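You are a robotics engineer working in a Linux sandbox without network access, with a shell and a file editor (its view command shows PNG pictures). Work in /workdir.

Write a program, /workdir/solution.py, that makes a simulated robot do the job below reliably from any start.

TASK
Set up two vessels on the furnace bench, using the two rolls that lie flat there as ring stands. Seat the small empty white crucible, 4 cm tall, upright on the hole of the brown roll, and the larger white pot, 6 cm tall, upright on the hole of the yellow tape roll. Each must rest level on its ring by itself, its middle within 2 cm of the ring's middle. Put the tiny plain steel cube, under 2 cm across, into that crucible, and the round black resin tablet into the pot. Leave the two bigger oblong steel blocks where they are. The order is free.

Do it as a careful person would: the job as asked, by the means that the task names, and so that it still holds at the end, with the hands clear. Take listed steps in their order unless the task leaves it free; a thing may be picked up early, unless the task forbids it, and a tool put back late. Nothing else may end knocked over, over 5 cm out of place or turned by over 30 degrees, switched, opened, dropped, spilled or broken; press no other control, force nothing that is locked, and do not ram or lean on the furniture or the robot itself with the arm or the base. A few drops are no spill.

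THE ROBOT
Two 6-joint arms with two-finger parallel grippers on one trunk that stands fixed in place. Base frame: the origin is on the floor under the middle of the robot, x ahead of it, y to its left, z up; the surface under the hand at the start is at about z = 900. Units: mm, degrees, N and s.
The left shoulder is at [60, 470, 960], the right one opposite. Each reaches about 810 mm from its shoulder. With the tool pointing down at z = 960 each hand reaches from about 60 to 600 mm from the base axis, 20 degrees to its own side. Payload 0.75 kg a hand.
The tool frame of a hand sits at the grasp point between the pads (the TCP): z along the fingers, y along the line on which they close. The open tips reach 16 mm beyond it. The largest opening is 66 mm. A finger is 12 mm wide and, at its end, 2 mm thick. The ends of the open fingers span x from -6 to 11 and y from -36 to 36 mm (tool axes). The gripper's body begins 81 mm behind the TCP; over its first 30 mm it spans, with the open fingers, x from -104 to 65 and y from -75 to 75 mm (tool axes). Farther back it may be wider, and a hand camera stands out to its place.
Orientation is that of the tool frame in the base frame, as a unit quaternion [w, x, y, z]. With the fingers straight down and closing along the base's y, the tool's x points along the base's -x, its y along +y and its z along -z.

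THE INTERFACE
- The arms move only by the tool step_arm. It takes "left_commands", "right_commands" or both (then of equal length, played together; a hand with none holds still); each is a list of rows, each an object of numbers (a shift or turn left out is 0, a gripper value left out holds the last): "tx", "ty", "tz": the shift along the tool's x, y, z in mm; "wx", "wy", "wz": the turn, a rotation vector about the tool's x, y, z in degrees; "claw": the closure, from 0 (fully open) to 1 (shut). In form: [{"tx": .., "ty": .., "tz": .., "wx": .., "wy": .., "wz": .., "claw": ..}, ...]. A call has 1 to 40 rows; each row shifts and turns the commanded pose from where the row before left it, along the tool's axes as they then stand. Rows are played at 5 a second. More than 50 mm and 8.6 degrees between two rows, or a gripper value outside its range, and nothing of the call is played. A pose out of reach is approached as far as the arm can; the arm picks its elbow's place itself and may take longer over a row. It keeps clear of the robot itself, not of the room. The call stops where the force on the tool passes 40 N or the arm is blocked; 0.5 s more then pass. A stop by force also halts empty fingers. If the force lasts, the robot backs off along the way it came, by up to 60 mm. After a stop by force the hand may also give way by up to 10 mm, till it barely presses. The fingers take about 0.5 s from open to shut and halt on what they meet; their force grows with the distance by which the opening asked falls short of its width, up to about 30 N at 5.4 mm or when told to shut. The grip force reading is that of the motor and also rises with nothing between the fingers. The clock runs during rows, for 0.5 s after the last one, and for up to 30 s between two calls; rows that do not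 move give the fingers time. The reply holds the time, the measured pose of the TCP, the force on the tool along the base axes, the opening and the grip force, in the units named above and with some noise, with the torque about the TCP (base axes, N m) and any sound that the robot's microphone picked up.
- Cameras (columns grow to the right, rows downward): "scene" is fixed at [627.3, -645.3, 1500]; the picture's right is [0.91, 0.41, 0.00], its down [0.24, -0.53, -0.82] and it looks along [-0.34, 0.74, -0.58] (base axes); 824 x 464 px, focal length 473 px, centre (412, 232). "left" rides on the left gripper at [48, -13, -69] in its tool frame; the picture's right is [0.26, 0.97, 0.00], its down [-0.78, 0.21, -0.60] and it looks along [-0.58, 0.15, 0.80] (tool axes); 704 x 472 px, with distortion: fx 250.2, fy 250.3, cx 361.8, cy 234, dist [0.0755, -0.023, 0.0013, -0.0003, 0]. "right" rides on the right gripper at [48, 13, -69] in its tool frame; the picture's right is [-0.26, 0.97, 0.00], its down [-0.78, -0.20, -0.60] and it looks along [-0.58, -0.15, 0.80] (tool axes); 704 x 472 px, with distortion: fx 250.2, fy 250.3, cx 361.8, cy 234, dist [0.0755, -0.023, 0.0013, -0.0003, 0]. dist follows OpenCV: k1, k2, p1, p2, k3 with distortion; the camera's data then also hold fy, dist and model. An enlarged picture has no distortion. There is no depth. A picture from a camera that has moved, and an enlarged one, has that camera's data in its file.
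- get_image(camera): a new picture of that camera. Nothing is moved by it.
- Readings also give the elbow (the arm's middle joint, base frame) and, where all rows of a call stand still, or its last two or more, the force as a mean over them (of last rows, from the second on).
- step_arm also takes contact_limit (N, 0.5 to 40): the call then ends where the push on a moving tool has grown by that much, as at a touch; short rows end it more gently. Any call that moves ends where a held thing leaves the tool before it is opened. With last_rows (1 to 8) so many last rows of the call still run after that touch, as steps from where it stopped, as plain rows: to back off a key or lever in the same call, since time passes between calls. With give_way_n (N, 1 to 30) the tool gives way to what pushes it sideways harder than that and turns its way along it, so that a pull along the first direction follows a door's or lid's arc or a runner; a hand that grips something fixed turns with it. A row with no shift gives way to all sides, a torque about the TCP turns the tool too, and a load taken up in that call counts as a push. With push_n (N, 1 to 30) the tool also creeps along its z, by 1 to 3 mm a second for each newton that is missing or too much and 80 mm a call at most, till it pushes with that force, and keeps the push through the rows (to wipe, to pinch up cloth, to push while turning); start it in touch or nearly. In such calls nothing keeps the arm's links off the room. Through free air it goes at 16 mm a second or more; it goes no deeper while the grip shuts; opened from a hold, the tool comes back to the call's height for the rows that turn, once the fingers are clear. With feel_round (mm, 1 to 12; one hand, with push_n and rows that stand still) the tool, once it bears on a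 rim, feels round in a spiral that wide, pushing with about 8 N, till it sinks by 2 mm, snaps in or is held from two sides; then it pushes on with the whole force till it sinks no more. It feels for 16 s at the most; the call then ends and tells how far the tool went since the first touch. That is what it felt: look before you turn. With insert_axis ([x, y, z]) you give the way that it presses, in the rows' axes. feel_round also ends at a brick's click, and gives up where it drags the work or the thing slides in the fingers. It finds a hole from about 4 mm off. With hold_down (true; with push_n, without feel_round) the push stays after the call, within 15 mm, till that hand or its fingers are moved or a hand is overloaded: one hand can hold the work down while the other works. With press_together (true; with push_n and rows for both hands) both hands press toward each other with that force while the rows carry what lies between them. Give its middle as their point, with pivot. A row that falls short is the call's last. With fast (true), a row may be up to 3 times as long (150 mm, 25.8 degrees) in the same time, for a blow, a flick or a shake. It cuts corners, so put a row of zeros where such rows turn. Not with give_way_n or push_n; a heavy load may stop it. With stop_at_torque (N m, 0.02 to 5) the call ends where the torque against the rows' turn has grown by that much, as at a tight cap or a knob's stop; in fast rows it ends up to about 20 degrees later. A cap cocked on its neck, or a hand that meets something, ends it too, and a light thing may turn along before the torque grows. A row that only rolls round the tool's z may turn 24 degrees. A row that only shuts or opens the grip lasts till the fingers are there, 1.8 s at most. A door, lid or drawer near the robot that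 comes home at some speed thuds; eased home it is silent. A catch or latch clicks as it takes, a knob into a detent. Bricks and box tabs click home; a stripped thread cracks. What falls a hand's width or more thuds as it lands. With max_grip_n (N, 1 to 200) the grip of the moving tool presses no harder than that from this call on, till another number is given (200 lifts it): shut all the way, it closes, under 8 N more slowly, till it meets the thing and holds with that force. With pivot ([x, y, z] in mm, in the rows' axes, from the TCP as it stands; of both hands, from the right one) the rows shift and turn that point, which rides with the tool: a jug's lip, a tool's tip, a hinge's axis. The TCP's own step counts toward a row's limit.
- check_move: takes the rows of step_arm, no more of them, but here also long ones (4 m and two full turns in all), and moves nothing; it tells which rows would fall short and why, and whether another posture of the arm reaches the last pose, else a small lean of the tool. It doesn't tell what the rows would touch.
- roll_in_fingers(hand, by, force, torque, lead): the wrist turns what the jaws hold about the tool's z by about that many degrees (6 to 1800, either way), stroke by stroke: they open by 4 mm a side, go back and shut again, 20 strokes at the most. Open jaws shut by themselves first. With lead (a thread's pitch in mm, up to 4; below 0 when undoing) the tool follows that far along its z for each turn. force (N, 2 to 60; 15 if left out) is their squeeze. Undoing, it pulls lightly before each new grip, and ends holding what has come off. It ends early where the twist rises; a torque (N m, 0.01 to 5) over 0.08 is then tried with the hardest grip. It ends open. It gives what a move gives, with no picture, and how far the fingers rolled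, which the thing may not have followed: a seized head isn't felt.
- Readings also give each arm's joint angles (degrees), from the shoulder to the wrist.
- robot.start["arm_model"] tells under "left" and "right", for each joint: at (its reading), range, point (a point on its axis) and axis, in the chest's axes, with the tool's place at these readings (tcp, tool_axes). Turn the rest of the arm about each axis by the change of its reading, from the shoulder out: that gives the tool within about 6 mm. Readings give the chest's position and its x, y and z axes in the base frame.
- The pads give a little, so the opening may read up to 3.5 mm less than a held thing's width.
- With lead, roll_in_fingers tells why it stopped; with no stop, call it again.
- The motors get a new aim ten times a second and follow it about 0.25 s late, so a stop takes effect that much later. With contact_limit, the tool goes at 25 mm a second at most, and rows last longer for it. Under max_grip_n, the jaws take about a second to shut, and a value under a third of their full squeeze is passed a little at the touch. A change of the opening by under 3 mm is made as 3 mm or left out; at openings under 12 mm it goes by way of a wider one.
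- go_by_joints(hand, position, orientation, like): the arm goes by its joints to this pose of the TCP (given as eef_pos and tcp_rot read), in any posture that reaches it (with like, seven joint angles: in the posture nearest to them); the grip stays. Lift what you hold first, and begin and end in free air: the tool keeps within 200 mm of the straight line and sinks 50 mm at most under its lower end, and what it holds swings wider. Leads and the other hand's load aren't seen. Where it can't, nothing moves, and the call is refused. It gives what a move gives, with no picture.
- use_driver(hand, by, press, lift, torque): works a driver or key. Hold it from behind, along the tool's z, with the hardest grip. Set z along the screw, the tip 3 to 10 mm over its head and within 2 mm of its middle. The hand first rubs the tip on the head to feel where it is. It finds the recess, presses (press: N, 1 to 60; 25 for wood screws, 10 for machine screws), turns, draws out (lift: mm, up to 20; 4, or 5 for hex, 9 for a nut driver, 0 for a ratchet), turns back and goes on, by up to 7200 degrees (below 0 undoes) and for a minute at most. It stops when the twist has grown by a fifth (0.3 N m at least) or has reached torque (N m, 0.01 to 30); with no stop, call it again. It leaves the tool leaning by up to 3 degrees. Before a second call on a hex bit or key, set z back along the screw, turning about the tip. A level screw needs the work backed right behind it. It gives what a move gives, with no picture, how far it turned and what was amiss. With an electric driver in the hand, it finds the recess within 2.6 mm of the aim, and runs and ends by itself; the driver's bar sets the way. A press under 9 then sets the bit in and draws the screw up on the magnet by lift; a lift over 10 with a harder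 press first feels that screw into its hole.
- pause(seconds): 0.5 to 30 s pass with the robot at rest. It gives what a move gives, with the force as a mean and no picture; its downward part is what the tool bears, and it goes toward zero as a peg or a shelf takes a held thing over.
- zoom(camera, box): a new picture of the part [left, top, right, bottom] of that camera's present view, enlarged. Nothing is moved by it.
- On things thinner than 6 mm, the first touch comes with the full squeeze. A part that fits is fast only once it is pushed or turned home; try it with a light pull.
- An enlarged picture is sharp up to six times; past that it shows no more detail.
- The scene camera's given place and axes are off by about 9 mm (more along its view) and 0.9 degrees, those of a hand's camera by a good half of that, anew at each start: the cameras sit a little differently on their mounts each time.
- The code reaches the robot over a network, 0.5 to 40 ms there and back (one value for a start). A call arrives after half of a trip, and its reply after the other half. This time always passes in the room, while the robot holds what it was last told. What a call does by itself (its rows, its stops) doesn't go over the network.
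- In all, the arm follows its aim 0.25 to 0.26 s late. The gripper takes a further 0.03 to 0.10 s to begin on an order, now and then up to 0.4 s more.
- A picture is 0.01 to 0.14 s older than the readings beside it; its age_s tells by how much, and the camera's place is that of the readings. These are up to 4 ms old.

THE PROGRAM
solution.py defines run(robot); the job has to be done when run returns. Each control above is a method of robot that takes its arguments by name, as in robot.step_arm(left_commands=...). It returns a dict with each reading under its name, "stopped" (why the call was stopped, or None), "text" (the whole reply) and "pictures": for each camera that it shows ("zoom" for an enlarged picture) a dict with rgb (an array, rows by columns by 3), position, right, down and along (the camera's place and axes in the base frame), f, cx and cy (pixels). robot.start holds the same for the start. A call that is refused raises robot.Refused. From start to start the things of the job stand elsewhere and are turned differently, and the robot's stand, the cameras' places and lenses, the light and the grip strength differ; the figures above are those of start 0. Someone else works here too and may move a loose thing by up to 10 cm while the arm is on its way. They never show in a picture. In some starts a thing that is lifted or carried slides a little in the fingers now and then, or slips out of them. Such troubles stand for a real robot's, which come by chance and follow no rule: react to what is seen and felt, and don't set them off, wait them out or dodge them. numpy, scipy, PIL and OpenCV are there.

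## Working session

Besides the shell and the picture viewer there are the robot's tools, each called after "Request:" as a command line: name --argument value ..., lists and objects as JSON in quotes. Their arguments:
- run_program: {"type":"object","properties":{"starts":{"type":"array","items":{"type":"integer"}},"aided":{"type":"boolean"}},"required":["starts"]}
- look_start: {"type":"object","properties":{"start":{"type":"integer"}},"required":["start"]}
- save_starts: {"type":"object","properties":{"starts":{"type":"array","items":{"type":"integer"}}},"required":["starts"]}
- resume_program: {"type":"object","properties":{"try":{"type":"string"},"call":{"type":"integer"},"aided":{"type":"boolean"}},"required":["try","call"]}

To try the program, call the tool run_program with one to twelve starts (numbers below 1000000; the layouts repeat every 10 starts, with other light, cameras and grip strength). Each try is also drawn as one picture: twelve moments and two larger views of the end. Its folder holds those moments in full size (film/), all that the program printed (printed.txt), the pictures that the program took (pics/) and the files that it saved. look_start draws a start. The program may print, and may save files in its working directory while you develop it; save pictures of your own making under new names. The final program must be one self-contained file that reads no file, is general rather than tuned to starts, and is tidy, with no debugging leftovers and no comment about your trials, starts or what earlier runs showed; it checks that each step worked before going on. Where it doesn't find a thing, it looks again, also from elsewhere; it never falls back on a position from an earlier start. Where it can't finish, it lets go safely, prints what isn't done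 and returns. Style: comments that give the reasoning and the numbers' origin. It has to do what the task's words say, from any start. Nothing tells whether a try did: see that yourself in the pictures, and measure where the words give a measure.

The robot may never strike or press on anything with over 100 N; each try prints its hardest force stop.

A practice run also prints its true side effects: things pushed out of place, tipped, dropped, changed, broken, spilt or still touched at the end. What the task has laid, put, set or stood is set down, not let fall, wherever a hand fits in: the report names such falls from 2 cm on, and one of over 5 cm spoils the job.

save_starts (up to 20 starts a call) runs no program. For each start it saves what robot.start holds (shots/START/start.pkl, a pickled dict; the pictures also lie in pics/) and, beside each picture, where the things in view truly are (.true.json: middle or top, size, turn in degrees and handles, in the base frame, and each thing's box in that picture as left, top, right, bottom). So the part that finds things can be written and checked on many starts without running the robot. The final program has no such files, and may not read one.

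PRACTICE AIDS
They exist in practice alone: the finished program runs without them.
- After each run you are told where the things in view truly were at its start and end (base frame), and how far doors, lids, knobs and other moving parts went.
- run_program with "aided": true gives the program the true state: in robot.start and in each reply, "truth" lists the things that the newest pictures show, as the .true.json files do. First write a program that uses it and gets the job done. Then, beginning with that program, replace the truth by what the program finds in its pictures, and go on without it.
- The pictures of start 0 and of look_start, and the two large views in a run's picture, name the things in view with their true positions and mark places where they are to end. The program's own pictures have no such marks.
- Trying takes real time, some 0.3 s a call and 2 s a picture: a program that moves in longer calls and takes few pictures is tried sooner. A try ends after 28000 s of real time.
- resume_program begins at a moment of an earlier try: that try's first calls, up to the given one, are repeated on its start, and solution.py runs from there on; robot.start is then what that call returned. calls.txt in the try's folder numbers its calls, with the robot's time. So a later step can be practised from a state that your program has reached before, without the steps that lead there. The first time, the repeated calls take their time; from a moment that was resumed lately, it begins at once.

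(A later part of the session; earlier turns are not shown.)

```bash
cd /workdir; cat src/3_sight.py
```

```text
# ---------------------------------------------------------------------------------------------
# Edges in a picture.
# ---------------------------------------------------------------------------------------------

class View:
    """One picture, ready for measuring. Points are given in the camera's frame."""

    def __init__(self, camera, picture):
        self.camera, self.given = camera, camera_pose(picture)
        self.focal = np.float32([picture["f"], picture.get("fy", picture["f"])])
        self.centre = np.float32([picture["cx"], picture["cy"]]) - 0.5
        self.distortion = np.float32(picture.get("dist", np.zeros(5)))
        self.size = np.array(picture["rgb"].shape[1::-1])
        # In the logarithm an edge is as strong in dim light as in bright; the offset keeps the
        # grain of black things small.
        self.image = cv2.GaussianBlur(np.log(picture["rgb"].astype(np.float32) + 25), (0, 0), 0.8)
        gx, gy = (cv2.Sobel(self.image, cv2.CV_32F, 1 - k, k) / 8 for k in (0, 1))
        xx, xy, yy = (cv2.GaussianBlur((a * b).mean(2), (0, 0), 1.0)
                      for a, b in ((gx, gx), (gx, gy), (gy, gy)))
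        self.strength = np.sqrt(xx + yy)
        self.faint = max(0.006, 2.5 * np.percentile(self.strength, 30))
        # Twice the angle of the edge at each pixel, as a vector that fades with faint edges.
        self.directions = np.dstack([xx - yy, 2 * xy]) / (xx + yy + self.faint ** 2)[..., None]

    def pixels(self, points):
        depth = np.maximum(points[..., 2], 1.0)
        x, y = (np.clip(points[..., k] / depth, -4, 4) for k in (0, 1))
        if self.distortion.any():
            k1, k2, p1, p2 = self.distortion[:4]
            r2 = np.minimum(x * x + y * y, 3.2)  # the polynomial only holds inside the picture
            gain = 1 + r2 * (k1 + k2 * r2) + 2 * (p1 * y + p2 * x)
            x, y = x * gain + p2 * r2, y * gain + p1 * r2
        return np.stack([x, y], -1) * self.focal + self.centre

    def shows(self, points):
        pixels = self.pixels(points)
        return (points[..., 2] > 10) & ((pixels > 4) & (pixels < self.size - 5)).all(-1)

    def scale(self, points):
        """Pixels per mm."""
        return self.focal[0] / norm(points)

    @staticmethod
    def sample(image, pixels):
        flat = np.float32(pixels).reshape(-1, pixels.shape[-2], 2)
        return cv2.remap(image, flat, None, cv2.INTER_LINEAR).reshape(pixels.shape[:-1] + (-1,))

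    def agreement(self, pixels, normals):
        """1 where a clear edge has the given normal, 0 on plain ground, -1 across an edge."""
        x, y = normals.T
        found = self.sample(self.directions, pixels)
        return found[..., 0] * (x * x - y * y) + found[..., 1] * (2 * x * y)

    def nearest_edges(self, pixels, normals, polarity, reach):
        """How far along each normal the best edge lies, and how strong it is."""
        k = np.arange(-reach, reach + 1)
        line = pixels[:, None] + np.arange(-reach - 2, reach + 3)[:, None] * normals[:, None]
        along = (normals[:, ::-1] * [1, -1])[:, None]
        profile = sum(self.sample(self.image, line + j * along) for j in (-1, 0, 1)) / 3
        slope = (profile[:, 2:] - profile[:, :-2]) / 2
        strength = np.sqrt((slope ** 2).mean(2)) * (slope.mean(2) * polarity[:, None] >= 0)
        before, here, after = strength[:, :-2], strength[:, 1:-1], strength[:, 2:]
        peaks = here * ((here >= before) & (here > after))
        best = np.argmax(np.sqrt(peaks) * np.exp(-(k / (0.8 * reach)) ** 2), 1)
        a, b, c, peak = (v[np.arange(len(best)), best] for v in (before, here, after, peaks))
        return k[best] + np.clip((a - c) / np.minimum(2 * (a - 2 * b + c), -1e-9), -0.5, 0.5), peak


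class Outline:
    """Samples, some pixels apart, of the edges that a body at `relative` shows to a view."""

    def __init__(self, view, body, relative, hidden=None, gap=3.0):
        self.body, self.support = body, 0.0
        eye, parts = place(inv(relative)), []
        for solid in body.solids:
            index, polarity = solid.edges_from(eye)
            parts.append((solid.points[index], solid.steps[index], solid.outward[index], polarity))
        self.points, self.steps, outward, polarity = map(np.concatenate, zip(*parts))
        seen = apply(relative, self.points)
        pixels, normals = self.project(view, relative)
        outside = view.pixels(apply(relative, self.points + 0.01 * outward)) - pixels
        polarity = polarity * np.sign((outside * normals).sum(1))
        length = norm(view.pixels(apply(relative, self.points + self.steps)) - pixels)
        spaced = np.diff(np.cumsum(np.minimum(length, 50)) // gap, prepend=0) > 0
        keep = spaced & view.shows(seen)
        if hidden and keep.any():
            keep[keep] = ~hidden(seen[keep], body)
        self.share = keep.sum() / max(spaced.sum(), 1)
        self.points, self.steps, self.polarity = self.points[keep], self.steps[keep], polarity[keep]
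        self.scale = np.median(view.scale(seen[keep])) if keep.any() else 0.0

    def __len__(self):
        return len(self.points)

    def project(self, view, relative):
        pixels = view.pixels(apply(relative, self.points))
        along = view.pixels(apply(relative, self.points + 0.1 * self.steps)) - pixels
        return pixels, along[:, ::-1] * [1, -1] / (norm(along)[:, None] + 1e-9)

    def measure(self, view, relatives, reach):
        """Misfits, their change from the first pose to each of the others, and their weights.

        Also notes the support: the share of the samples that lie on an edge of the picture.
        """
        pixels, normals = self.project(view, relatives[0])
        noise = np.hypot(0.4, self.body.tolerance * self.scale)
        reach = int(max(reach, 2.5 * noise))
        misfit, strength = view.nearest_edges(pixels, normals, self.polarity, reach)
        clear = view.agreement(pixels + misfit[:, None] * normals, normals) > 0.35
        clear &= strength > 0.7 * view.faint
        self.support = (clear & (np.abs(misfit) < 0.4 + 1.5 * noise)).mean()
        change = ((view.pixels(apply(relatives[1:], self.points)) - pixels) * normals).sum(-1)
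        spread = max(noise, reach / 4)
        weight = clear * strength / (strength + view.faint) / (spread ** 2 + misfit ** 2)
        # Neighbouring samples share their errors, so a body counts for 25 at the most.
        return misfit, change, weight * min(1, 25 / len(self))


# ---------------------------------------------------------------------------------------------
# What the robot believes, and how a picture changes that.
# ---------------------------------------------------------------------------------------------

# Spreads of a pose: along x, y, z and about them.
ON_BENCH = np.array([5, 5, 0.3, 0.1, 0.1, 8])
IN_HAND = np.array([2, 1, 2, 2, 4, 4])
SCENE_CAMERA = np.array([10, 10, 10, 0.7, 0.7, 0.7])

# Shares of an outline that lie on edges: about 0.8 for a thing in its place, 0.1 for one that has
# gone. The best chance fit on a whole bench has 0.3, and more if the outline has few samples.
CONFIRMED, GONE = 0.45, 0.25


def recognised(outline):
    # A stud is little more than two upright lines, as the sides of many things are.
    chance = 0.55 if "stud" in outline.body.name else 0.33
    return outline.share > 0.45 and outline.support > chance + 1.6 / np.sqrt(len(outline))


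class World:
    """The filter: six numbers for the scene camera and for each body, and each arm's errors."""

    def __init__(self, start):
        self.arms = {name: Arm(name, start) for name in ("left", "right")}
        self.things = make_things()
        self.furniture, self.fittings = make_furniture()
        spreads = list(SCENE_CAMERA)
        for owner in (*self.arms.values(), self.furniture, *self.things.values()):
            spread = ARM_SPREAD if isinstance(owner, Arm) else np.zeros(6)
            owner.slot = slice(len(spreads), len(spreads) + len(spread))
            spreads += list(spread)
        self.state = np.zeros(len(spreads))
        self.covariance = np.diag(np.square(spreads))

    # Poses; given a stack of states, these give a stack of poses.

    def tool(self, arm, state=None):
        state = self.state if state is None else state
        return arm.true_pose(arm.joints, state[..., arm.slot])

    def pose(self, body, state=None):
        state = self.state if state is None else state
        T = nudge(body.base, state[..., body.slot]) if body.slot else body.base
        return self.tool(body.holder, state) @ T if body.holder else T

    def camera(self, view, state=None):
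        state = self.state if state is None else state
        if view.camera not in self.arms:
            return nudge(view.given, state[..., :6])
        arm = self.arms[view.camera]
        return self.tool(arm, state) @ nudge(arm.mount, state[..., arm.slot][..., MOUNT])

    def placed(self):
        return [thing for thing in self.things.values() if thing.base is not None]

    # Changes that do not come from a picture.

    def put(self, body, T, spread, holder=None):
        """Start a body's estimate afresh, at T in the base frame or in its holder's tool frame."""
        body.base, body.holder, body.doubted = T, holder, False
        self.state[body.slot] = 0
        self.covariance[body.slot] = self.covariance[:, body.slot] = 0
        self.loosen(body.slot, spread)

    def loosen(self, slot, spread):
        self.covariance[slot, slot] += np.diag(np.square(spread))

    def arm_moved(self, arm, distance):
        """The play holds for some 150 mm, and what is in the fingers may have crept."""
        keep = np.exp(-distance / 150)
        play = slice(arm.slot.start + PLAY.start, arm.slot.start + PLAY.stop)
        self.state[play] *= keep
        self.covariance[play] *= keep
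        self.covariance[:, play] *= keep
        self.loosen(play, ARM_SPREAD[PLAY] * np.sqrt(1.02 - keep ** 2))
        if arm.load:
            self.loosen(arm.load.slot, IN_HAND / 4)

    # Occlusion.

    def arm_solids(self, arm):
        """(solid, pose) for the fingers, and for the rest of the arm."""
        T = self.tool(arm)
        fingers = [(part, T @ frame) for frame in finger_frames(arm.opening)
                   for part in (FINGER_TIP, FINGER_ROOT)]
        rest = [(part, T) for part in (HAND_CAMERA, *HAND_PARTS)]
        return fingers, rest + [(LINK, link) for link in arm.links(arm.joints)[:2]]

    def screen(self, view):
        """A test for points in the camera's frame: are they hidden, other than by a given body?"""
        blockers = [(thing.shape, self.pose(thing), thing, 1.0) for thing in self.placed()]
        if self.furniture.base is not None:
            T = self.pose(self.furniture)
            # Shrunk a little, the boxes hide neither their own edges nor what stands on them.
            blockers += [(box, T, None, -2.0) for box in self.furniture.solids + self.fittings]
        for arm in self.arms.values():
            fingers, rest = self.arm_solids(arm)
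            if arm.name == view.camera:
                blockers += [(solid, T, FINGER_TIP, 1.0) for solid, T in fingers]
            else:
                blockers += [(*part, None, 4.0) for part in fingers + rest]
        camera = self.camera(view)
        blockers = [(solid, inv(T) @ camera, owner, grow) for solid, T, owner, grow in blockers]

        def hidden(points, body):
            result = np.zeros(len(points), bool)
            rays = points / norm(points)[:, None]
            for solid, T, owner, grow in blockers:
                if owner and body and owner in (body, body.solids[0]):
                    continue
                middle = (solid.middle - place(T)) @ T[:3, :3]
                near = middle @ middle - (rays @ middle) ** 2 < (solid.radius + 5) ** 2
                if near.any():
                    result[near] |= solid.hides(place(T), apply(T, points[near]), grow)
            return result
        return hidden

    # Fitting.

    def outlines(self, view, bodies, state):
        hidden, camera = self.screen(view), inv(self.camera(view, state))
        found = [Outline(view, body, camera @ self.pose(body, state), hidden) for body in bodies]
        return [outline for outline in found if len(outline) >= 8]

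    def relatives(self, view, outlines, states):
        cameras = inv(self.camera(view, states))
        return [cameras @ self.pose(outline.body, states) for outline in outlines]

    def fit(self, view, outlines, state, covariance, reaches=(6, 4, 3, 2, 2)):
        """Iterated Kalman update from `state` on; edges are sought ever nearer to the outlines."""
        free = np.flatnonzero(np.diag(covariance) > 0)
        prior, step = covariance[np.ix_(free, free)], 0.01
        probes = np.vstack([np.zeros(len(state)), step * np.eye(len(state))[free]])
        state, covariance = state.copy(), covariance.copy()
        for reach in reaches:
            information, pull = np.zeros_like(prior), np.zeros(len(free))
            for outline, T in zip(outlines, self.relatives(view, outlines, state + probes)):
                used = np.flatnonzero(np.abs(T[1:] - T[0]).max((1, 2)) > 1e-7)
                misfit, change, weight = outline.measure(view, T[np.r_[0, used + 1]], reach)
                information[np.ix_(used, used)] += (change * weight) @ change.T / step ** 2
                pull[used] += change @ (weight * misfit) / step
            posterior = np.linalg.solve(np.eye(len(free)) + prior @ information, prior)
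            pull += information @ (state - self.state)[free]
            state[free] = self.state[free] + posterior @ pull
        covariance[np.ix_(free, free)] = (posterior + posterior.T) / 2
        return state, covariance

    def align(self, view, outlines):
        """A start for the fit: try a grid along the three ways the outlines are least sure in."""
        values, vectors = np.linalg.eigh(self.covariance)
        ways = (vectors * np.sqrt(np.maximum(values, 0))).T
        outlines = [copy.copy(outline) for outline in outlines]
        every = 1 + sum(map(len, outlines)) // 250
        for outline in outlines:
            outline.points, outline.steps = outline.points[::every], outline.steps[::every]

        def pixels(states):
            return np.concatenate([view.pixels(apply(T, outline.points)) for outline, T in
                                   zip(outlines, self.relatives(view, outlines, states))], -2)

        normals = np.concatenate([outline.project(view, T)[1] for outline, T in
                                  zip(outlines, self.relatives(view, outlines, self.state))])
        flow = ((pixels(self.state + ways / 100) - pixels(self.state)) * normals).sum(-1) * 100
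        mix, spreads = np.linalg.svd(flow / np.sqrt(len(normals)), full_matrices=False)[:2]
        # Out to three standard deviations, in steps of about one and a half pixels.
        counts = np.minimum(np.round(2 * spreads[:3]), [16, 14, 7]).astype(int)
        trials = grid(*(np.arange(-n, n + 1) * 3 / max(n, 1) for n in counts))
        states = self.state + trials @ mix[:, :3].T @ ways
        scores = view.agreement(pixels(states), normals).mean(-1) - 0.004 * norm(trials) ** 2
        return states[scores.argmax()], spreads[0]

    def update(self, view, bodies):
        """Fit the bodies together and keep the result; those that the picture denies are left out.

        Returns the outlines of the bodies that are in view.
        """
        outlines = self.outlines(view, bodies, self.state)
        trusted = outlines
        while trusted:
            state, spread = self.align(view, trusted)
            if spread > 3:
                state = self.fit(view, trusted, state, self.covariance, (10, 8, 6))[0]
                bodies = [outline.body for outline in trusted] if trusted is not outlines else bodies
                fresh = self.outlines(view, bodies, state) or trusted
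                outlines = [outline for outline in outlines if outline not in trusted] + fresh
                trusted = fresh
            state, covariance = self.fit(view, trusted, state, self.covariance)
            if all(outline.support > CONFIRMED for outline in trusted):
                self.state, self.covariance = state, covariance
                break
            worst = min(outline.support for outline in trusted)
            trusted = [outline for outline in trusted
                       if outline.support > min(CONFIRMED, worst + 0.1)]
        return outlines

    def fingers(self, view):
        arm = self.arms.get(view.camera)
        return [Body("finger", [FINGER_TIP], base=frame, holder=arm)
                for frame in finger_frames(arm.opening)] if arm else []

    def absorb(self, view):
        """Learn from a picture. Returns the things that it shows where they were believed to be."""
        self.update(view, self.fingers(view))
        bodies = [body for body in (self.furniture, *self.things.values()) if body.base is not None]
        confirmed = []
        for outline in self.update(view, bodies):
            thing = outline.body
            if outline.support > CONFIRMED:
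                confirmed.append(thing)
                thing.doubted = False
            elif (thing is not self.furniture and outline.share > 0.4
                  and outline.scale * thing.shape.radius > 22):
                thing.doubted, thing.last_seen = True, place(self.pose(thing))
                if outline.support < GONE and not thing.holder:
                    thing.base = None
        return confirmed

    # Searching.

    def open_spots(self, clearance, step, without=None):
        """Places on the bench within the arms' reach that are so far from all that stands there."""
        room = self.pose(self.furniture)
        spots = apply(room, grid(np.arange(0, 450, step), np.arange(-700, 950, step), [0]))
        spots = spots[np.abs(spots[:, 1]) < 620]
        spots[:, 2] = BENCH_Z
        others = [(box, room) for box in self.furniture.solids[1:] + self.fittings]
        others += [(thing.shape, self.pose(thing)) for thing in self.placed()
                   if thing is not without and not thing.holder and not thing.doubted]
        for solid, T in others:
            near = np.flatnonzero(norm(spots - apply(T, solid.middle[None])) < solid.radius + 100)
            gap = solid.distance(apply(inv(T), spots[near] + 10 * UP))
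            spots = np.delete(spots, near[gap < clearance], 0)
        return spots

    def candidates(self, view, body, spots, hidden=None):
        """The poses on the given spots at which the body's edges agree best with the picture."""
        camera = inv(self.camera(view))
        scores = np.zeros((len(spots), len(body.rests)))
        # Within 80 mm the same edges face the camera.
        cells = (spots[:, :2] // 80) @ [1000, 1]
        for cell in np.unique(cells):
            chosen = cells == cell
            middle = spots[chosen].mean(0)
            offsets = np.float32((spots[chosen] - middle) @ camera[:3, :3].T)[:, None]
            for k, rest in enumerate(body.rests):
                T = camera @ shift(middle) @ rest
                gap = max(3, body.shape.radius * view.scale(place(T)) / (25 if hidden else 4))
                outline = Outline(view, body, T, hidden, gap)
                if len(outline):
                    pixels = view.pixels(np.float32(apply(T, outline.points)) + offsets)
                    scores[chosen, k] = view.agreement(pixels, outline.project(view, T)[1]).mean(1)
        best, poses = scores.max(1), []
        while len(poses) < 5 and best.max(initial=0) > 0.15:
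            k = best.argmax()
            poses.append(shift(spots[k]) @ body.rests[scores[k].argmax()])
            best[norm(spots - spots[k]) < 12] = 0
        return poses

    def try_pose(self, view, body, solids, T, spread):
        """Fit a body alone, starting at T, without keeping anything: its outline and its pose."""
        trial = copy.copy(self)
        trial.state, trial.covariance = self.state.copy(), np.zeros_like(self.covariance)
        before = vars(body).copy()
        body.solids = solids
        trial.put(body, T, spread)
        if body is self.furniture:
            trial.loosen(slice(0, 6), SCENE_CAMERA)
        outlines = trial.outlines(view, [body], trial.state)
        if outlines:
            reaches = (12, 9, 6, 4, 3, 2) if body is self.furniture else (4, 3, 2, 2)
            T = trial.pose(body, trial.fit(view, outlines, trial.state, trial.covariance,
                                           reaches)[0])
        vars(body).update(before)
        return (outlines[0] if outlines else None), T

    def shade(self, view, points, body):
        """The median colour, as a logarithm, at those of some points that are in sight."""
        points = apply(inv(self.camera(view)), points)
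        points = points[view.shows(points) & ~self.screen(view)(points, body)]
        if not len(points):
            return np.full(3, np.nan)
        return np.median(view.sample(view.image, view.pixels(points)), 0)

    def colour(self, view, thing, T):
        """The colour of a thing's top, or of its rim, against the bench around it."""
        inset = 0.95 if thing.shape.wall else 0.8
        top = apply(T, thing.shape.rings[-1] * [inset, inset, 1])
        bench = circle(thing.shape.radius + 20, BENCH_Z) + place(T) * [1, 1, 0]
        return self.shade(view, top, thing) - self.shade(view, bench, None)

    def find(self, view, thing, near=None, within=130):
        """Search the bench, or a part of it, for a thing. True if it was found."""
        spots = self.open_spots(0.5 * thing.shape.radius, 2.5, without=thing)
        if near is not None:
            spots = spots[norm((spots - near)[:, :2]) < within]
        tops = apply(inv(self.camera(view)), spots + thing.height * UP)
        # Under 8 pixels in radius, any speck would fit.
        usable = view.shows(tops) & (view.scale(tops) * thing.shape.radius > 8)
        usable[usable] = ~self.screen(view)(tops[usable], thing)
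        fits = []
        for start, solids in itertools.product(self.candidates(view, thing, spots[usable]),
                                               thing.variants):
            spread = ON_BENCH * [1, 1, 1, 1, 1, isinstance(thing.shape, Box) or lean(start) > 45]
            outline, T = self.try_pose(view, thing, solids, start, spread)
            if outline and recognised(outline) and thing.colour(self.colour(view, thing, T)):
                fits.append((outline.support, solids, T, spread))
        if fits:
            _, thing.solids, T, spread = max(fits, key=lambda fit: fit[0])
            # The wide spread ties the new place to the errors of the camera that saw it.
            self.put(thing, T, spread * [6, 6, 1, 1, 1, 1])
            self.state, self.covariance = self.fit(
                view, self.outlines(view, [thing], self.state), self.state, self.covariance, (3, 2))
        return bool(fits)

    def edges_in(self, view, vessel):
        """How strong the edges inside a vessel are; 0 if the view does not reach to its floor."""
        T = inv(self.camera(view)) @ self.pose(vessel)
        eye, mouth = place(inv(T)), vessel.shape.radii[-1] - vessel.shape.wall
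        # Points at the height of a content's top that are seen through the mouth, clear of the rim.
        points = grid(*2 * [np.arange(-mouth, mouth, 0.5)], [22])
        points = points[norm(points[:, :2]) < 0.8 * mouth]
        crossing = points + (eye - points) * (vessel.height - 22) / (eye[2] - 22)
        seen = apply(T, points)
        keep = (norm(crossing[:, :2]) < mouth - 3) & view.shows(seen)
        keep[keep] = ~self.screen(view)(seen[keep], vessel)
        if eye[2] < vessel.height or keep.mean() < 0.45:
            return 0.0
        return np.percentile(view.sample(view.strength, view.pixels(seen[keep])), 95)

    def find_furniture(self, view):
        """The robot stands somewhere in front of the bench, about square to it."""
        spots = grid(np.arange(150, 480, 5), np.arange(-520, 200, 5), [BENCH_Z])
        spread = np.array([30, 30, 0.3, 0.05, 0.05, 2])
        fits = [self.try_pose(view, self.furniture, self.furniture.solids, T, spread)
                for T in self.candidates(view, self.furniture, spots, self.screen(view))]
        support, T = max(((outline.support, T) for outline, T in fits if outline),
                         key=lambda fit: fit[0], default=(0, None))
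        if support > CONFIRMED:
            self.put(self.furniture, T, spread)
            self.update(view, [self.furniture])
        return support > CONFIRMED
```

```bash
cd /workdir; cat src/4_motion.py
```

```text
# ---------------------------------------------------------------------------------------------
# Choosing poses and ways.
# ---------------------------------------------------------------------------------------------

# The joints' ranges, less a reserve. With a straighter elbow, friction alone reads as the 40 N
# that stop a move; with a straighter wrist, its two rolls swing about.
LOWEST = np.array([-170, -95, 30, -110, 15, -165])
HIGHEST = np.array([170, 65, 165, 110, 122, 165])

# Surface points of the arm, each part with the margin that it keeps beyond an obstacle's own.
TIP_SKIN, ROOT_SKIN, LINK_SKIN = FINGER_TIP.skin(2.5), FINGER_ROOT.skin(10), LINK.skin(30)
HAND_SKINS = [part.skin(14) for part in (HAND_CAMERA, *HAND_PARTS)]
AMPLE = 20.0  # more room than this is worth nothing
TRAVEL_ROOM = 10.0  # a moving tool strays from its line by up to this much


class Planner:
    """What an arm would meet with a given opening, and with a thing `held` at a pose in the tool.

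    The `partner` is the thing that the fingers are meant to come close to. The other arm only
    counts if it is among the `bystanders`: it is moved away before the work begins.
    """

    def __init__(self, world, arm, opening, busy=None, held=None, partner=None, bystanders=()):
        self.arm, self.errors, self.start = arm, world.state[arm.slot], world.tool(arm)
        self.loaded = held is not None
        self.parts = [(0, LINK_SKIN, 10), (1, LINK_SKIN, 10)]
        self.parts += [(2, skin, 5) for skin in HAND_SKINS]
        for frame in finger_frames(opening):
            self.parts += [(2, apply(frame, TIP_SKIN), 0), (2, apply(frame, ROOT_SKIN), 2)]
        if self.loaded:
            self.parts.append((2, apply(held, busy.shape.skin(6)), 0))
        room = inv(world.pose(world.furniture))
        bench, plate, *tall = world.furniture.solids + world.fittings
        self.obstacles = [(bench, room, 2), (plate, room, 1.5)] + [(box, room, 3.5) for box in tall]
        self.obstacles += [(thing.shape, inv(world.pose(thing)), 1 if thing is partner else 2.5)
                           for thing in world.placed() if thing is partner or thing is not busy]
        for other in bystanders:
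            self.obstacles += [(box, inv(T), 30) for box, T in world.arm_solids(other)[1]]

    def joints(self, poses):
        return self.arm.joints_for(poses, self.errors)

    def strain(self, poses):
        """The cost of the postures; infinite beyond the joints' ranges."""
        q = self.joints(poses)
        _, _, elbow, roll, wrist, spin = q.T
        cost = (0.002 * np.maximum(65 - elbow, 0) ** 3 + 5 * (roll / 60) ** 2 + 6 * (spin / 90) ** 2
                + 0.8 * np.maximum(np.abs(wrist - 72) - 38, 0))
        return np.where(((q > LOWEST) & (q < HIGHEST)).all(-1), cost, np.inf)

    def gaps(self, poses):
        """For each obstacle and each pose, the gap beyond the margins."""
        gaps = np.full((len(self.obstacles), len(poses)), AMPLE)
        frames = (*self.arm.links(self.arm.inverse(poses))[:2], poses)
        for gap, (solid, T, margin) in zip(gaps, self.obstacles):
            local = [T @ frame for frame in frames]
            for link, cloud, own in self.parts:
                middle = cloud.mean(0, keepdims=True)
                rough = solid.distance(apply(local[link], middle))[:, 0] - norm(cloud - middle).max()
                near = rough - margin - own < gap
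                if near.any():
                    exact = solid.distance(apply(local[link][near], cloud)).min(1)
                    gap[near] = np.minimum(gap[near], exact - margin - own)
        return gaps

    def room(self, poses):
        return self.gaps(poses).min(0)

    def cost(self, *stages):
        """The cost of passing through several stacks of poses: strain and lack of room."""
        cost = np.max([self.strain(poses) for poses in stages], 0)
        gaps = np.full((len(self.obstacles), len(cost)), AMPLE)
        for poses in stages:
            alive = np.isfinite(cost) & (gaps >= 0).all(0)
            if alive.any():
                gaps[:, alive] = np.minimum(gaps[:, alive], self.gaps(poses[alive]))
        tightness = 100 / (1.5 + np.abs(gaps)) - 100 / (1.5 + AMPLE)
        return np.where((gaps >= 0).all(0), cost + tightness.sum(0), np.inf)

    def waypoints(self, goal):
        """The start and the goal, and poses above and behind them and their midpoint."""
        middle = nudge(self.start, difference(goal, self.start) / 2)
        offsets = shift(grid([0, -70, -150], [0], [0, 30, 70, 130]))
        poses = []
        for T in (self.start, goal, middle):
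            outward = place(T) - self.arm.shoulder
            neutral = np.degrees(np.arctan2(outward[1], outward[0])) - azimuth_of(T)
            poses += [offsets[1:] @ T, offsets[::3] @ nudge(T, [0, 0, 0, 0, 0, neutral])]
        poses = np.concatenate(poses)
        poses = poses[np.isfinite(self.strain(poses))]
        return np.concatenate([[self.start, goal], poses[self.room(poses) > TRAVEL_ROOM]])

    def passable(self, A, B):
        poses = np.concatenate([[A], line(A, B, 12)])
        q = self.joints(poses)
        if ((q < np.minimum(LOWEST, q[0] - 1)) | (q > np.maximum(HIGHEST, q[0] + 1))).any():
            return False
        if np.abs(np.diff(q, axis=0)).max() > 25:
            return False
        # Near an end that has little room itself, the way need only open up gradually.
        room = self.room(poses)
        needed = [room[end] - 0.5 + norm(place(poses) - place(poses[end])) / 10 for end in (0, -1)]
        return (room >= np.minimum(np.min(needed, 0), TRAVEL_ROOM)).all()

    def route(self, goal):
        """The corners of the shortest clear way. Only the legs of the best way so far are tested."""
        nodes = self.waypoints(goal)
        steps = difference(nodes[:, None], nodes[None])
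        lengths = norm(steps[..., :3]) + norm(steps[..., 3:]) + 40
        if self.loaded:  # a load is carried low, in case it slips
            heights = place(nodes)[:, 2] - BENCH_Z
            lengths *= 1 + (heights[:, None] + heights) / 200
        np.fill_diagonal(lengths, 0)
        clear = set()
        while True:
            distances, before = dijkstra(lengths, indices=0, return_predecessors=True)
            if not np.isfinite(distances[1]):
                raise Mishap(f"there is no clear way for the {self.arm.name} hand")
            way = [1]
            while way[0] != 0:
                way.insert(0, before[way[0]])
            for a, b in zip(way, way[1:]):
                if (a, b) not in clear and not self.passable(nodes[a], nodes[b]):
                    lengths[a, b] = 0
                    break
                clear.add((a, b))
            else:
                return nodes[way[1:]]


# ---------------------------------------------------------------------------------------------
# Moving and looking.
# ---------------------------------------------------------------------------------------------

BRISK, CAREFUL, GENTLE = 30, 18, 5  # mm in a row, at five rows a second

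# Change of log brightness per pixel. The inside of an empty vessel is softly shaded; the edges of
# what lies in it are several times as sharp.
SHARP = 0.045


class Driver:
    """The robot's calls; each reply goes into the world."""

    def __init__(self, robot):
        self.robot, self.world = robot, World(robot.start)
        self.arms, self.things = self.world.arms, self.world.things

    def play(self, arm, rows, **options):
        try:
            reply = self.robot.step_arm(**{arm.name + "_commands": rows}, **options)
        except self.robot.Refused as refusal:
            raise Mishap(f"a move was refused: {refusal}")
        before = arm.forward(arm.joints)
        for each in self.arms.values():
            each.read(reply)
        step = difference(arm.forward(arm.joints), before)
        self.world.arm_moved(arm, norm(step[:3]) + 3 * norm(step[3:]))
        if reply["stopped"]:
            arm.command = arm.joints + arm.droop
            raise Mishap(f"the {arm.name} arm stopped: {reply['stopped']}")

    def follow(self, arm, poses, touching=False):
        """Move the tool through true poses, leading each joint by its friction."""
        path = arm.joints_for(poses, self.world.state[arm.slot])
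        side = np.clip((arm.command - arm.joints - arm.droop) / arm.friction, -1, 1)
        commands = [arm.command]
        for before, q in zip([arm.joints, *path], path):
            # A wish to turn by 0.06 degrees takes the lead right across to that side.
            side = np.clip(side + (q - before) / 0.03, -1, 1)
            aim = q + arm.droop + side * arm.friction
            step = difference(arm.forward(aim), arm.forward(commands[-1]))
            count = int(max(norm(step[:3]) / 45, norm(step[3:]) / 8)) + 1  # the rows' limits
            commands += list(np.linspace(commands[-1], aim, count + 1)[1:])
        # The last row stands still, so that the next picture shows the hand at rest.
        commands = np.array(commands + commands[-1:])
        T = arm.forward(commands)
        steps = difference(inv(T[:-1]) @ T[1:], np.eye(4))
        rows = [dict(zip(("tx", "ty", "tz", "wx", "wy", "wz"), step)) for step in steps.tolist()]
        for first in range(0, len(rows), 40):
            self.play(arm, rows[first:first + 40])
            arm.command = commands[min(first + 40, len(rows))]
        if not touching:
            # After a long move the miss is mostly a new droop; after a short one, half is chance.
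            missed = np.clip(path[-1] - arm.joints, -1.5, 1.5) * (np.abs(side) == 1)
            far = min(norm(place(T[-1]) - place(T[0])) / 100, 1)
            arm.droop += (0.45 + 0.35 * far) * missed
            arm.friction = np.clip(arm.friction + 0.15 * (1 - far) * side * missed,
                                   0.5 * FRICTION, 1.6 * FRICTION)

    def miss(self, arm, T):
        """How far the tool is from a pose, counting a degree as half a millimetre."""
        step = difference(T, self.world.tool(arm))
        return max(norm(step[:3]), norm(step[3:]) / 2)

    def go(self, arm, T, pace, within=np.inf, touching=False):
        """Go straight to a pose, and correct what the readings then show beyond `within`."""
        for _ in range(4):
            self.follow(arm, line(self.world.tool(arm), T, pace), touching)
            if self.miss(arm, T) < within:
                break

    def held(self, arm):
        """The pose of an arm's load in its tool frame."""
        return inv(self.world.tool(arm)) @ self.world.pose(arm.load) if arm.load else None

    def planner(self, arm, partner=None):
        others = [other for other in self.arms.values() if other is not arm]
        return Planner(self.world, arm, arm.opening, arm.load, self.held(arm), partner, others)

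    def travel(self, arm, goal):
        corners = [self.world.tool(arm), *self.planner(arm).route(goal)]
        pace = CAREFUL if arm.load else BRISK
        self.follow(arm, np.concatenate([line(A, B, pace) for A, B in zip(corners, corners[1:])]))

    def open_to(self, arm, opening, **options):
        self.play(arm, [{"claw": float(np.clip(1 - opening / MAX_OPENING, 0, 1))}, {}], **options)

    def picture(self, camera, around=None, span=None):
        """A new view, enlarged to `span` mm around a point if given; None if that is out of sight."""
        if around is None:
            view = View(camera, self.robot.get_image(camera=camera)["pictures"][camera])
        else:
            whole = View(camera, self.robot.start["pictures"][camera])
            point = apply(inv(self.world.camera(whole)), around[None])
            if not whole.shows(point)[0]:
                return None
            half = whole.size * np.clip(span * whole.scale(point) / whole.size[1], 1 / 12, 1 / 2)
            middle = np.clip(whole.pixels(point)[0], half, whole.size - half)
            box = [int(edge) for edge in (*(middle - half), *(middle + half))]
            view = View(camera, self.robot.zoom(camera=camera, box=box)["pictures"]["zoom"])
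        if camera in self.arms:  # the joints creep a little even at rest
            arm = self.arms[camera]
            arm.joints = arm.inverse(view.given @ inv(arm.mount))
        return view

    def study(self, view, near=None):
        """Take in a view and search it for what is missing. Returns the things that it shows."""
        if view is None:
            return []
        shown = self.world.absorb(view)
        for thing in self.things.values():
            if not thing.missing:
                continue
            if self.world.find(view, thing, near):
                shown.append(thing)
            elif thing.vessel in shown and self.world.edges_in(view, thing.vessel) > SHARP:
                thing.base, thing.inside = None, True
        return shown
```

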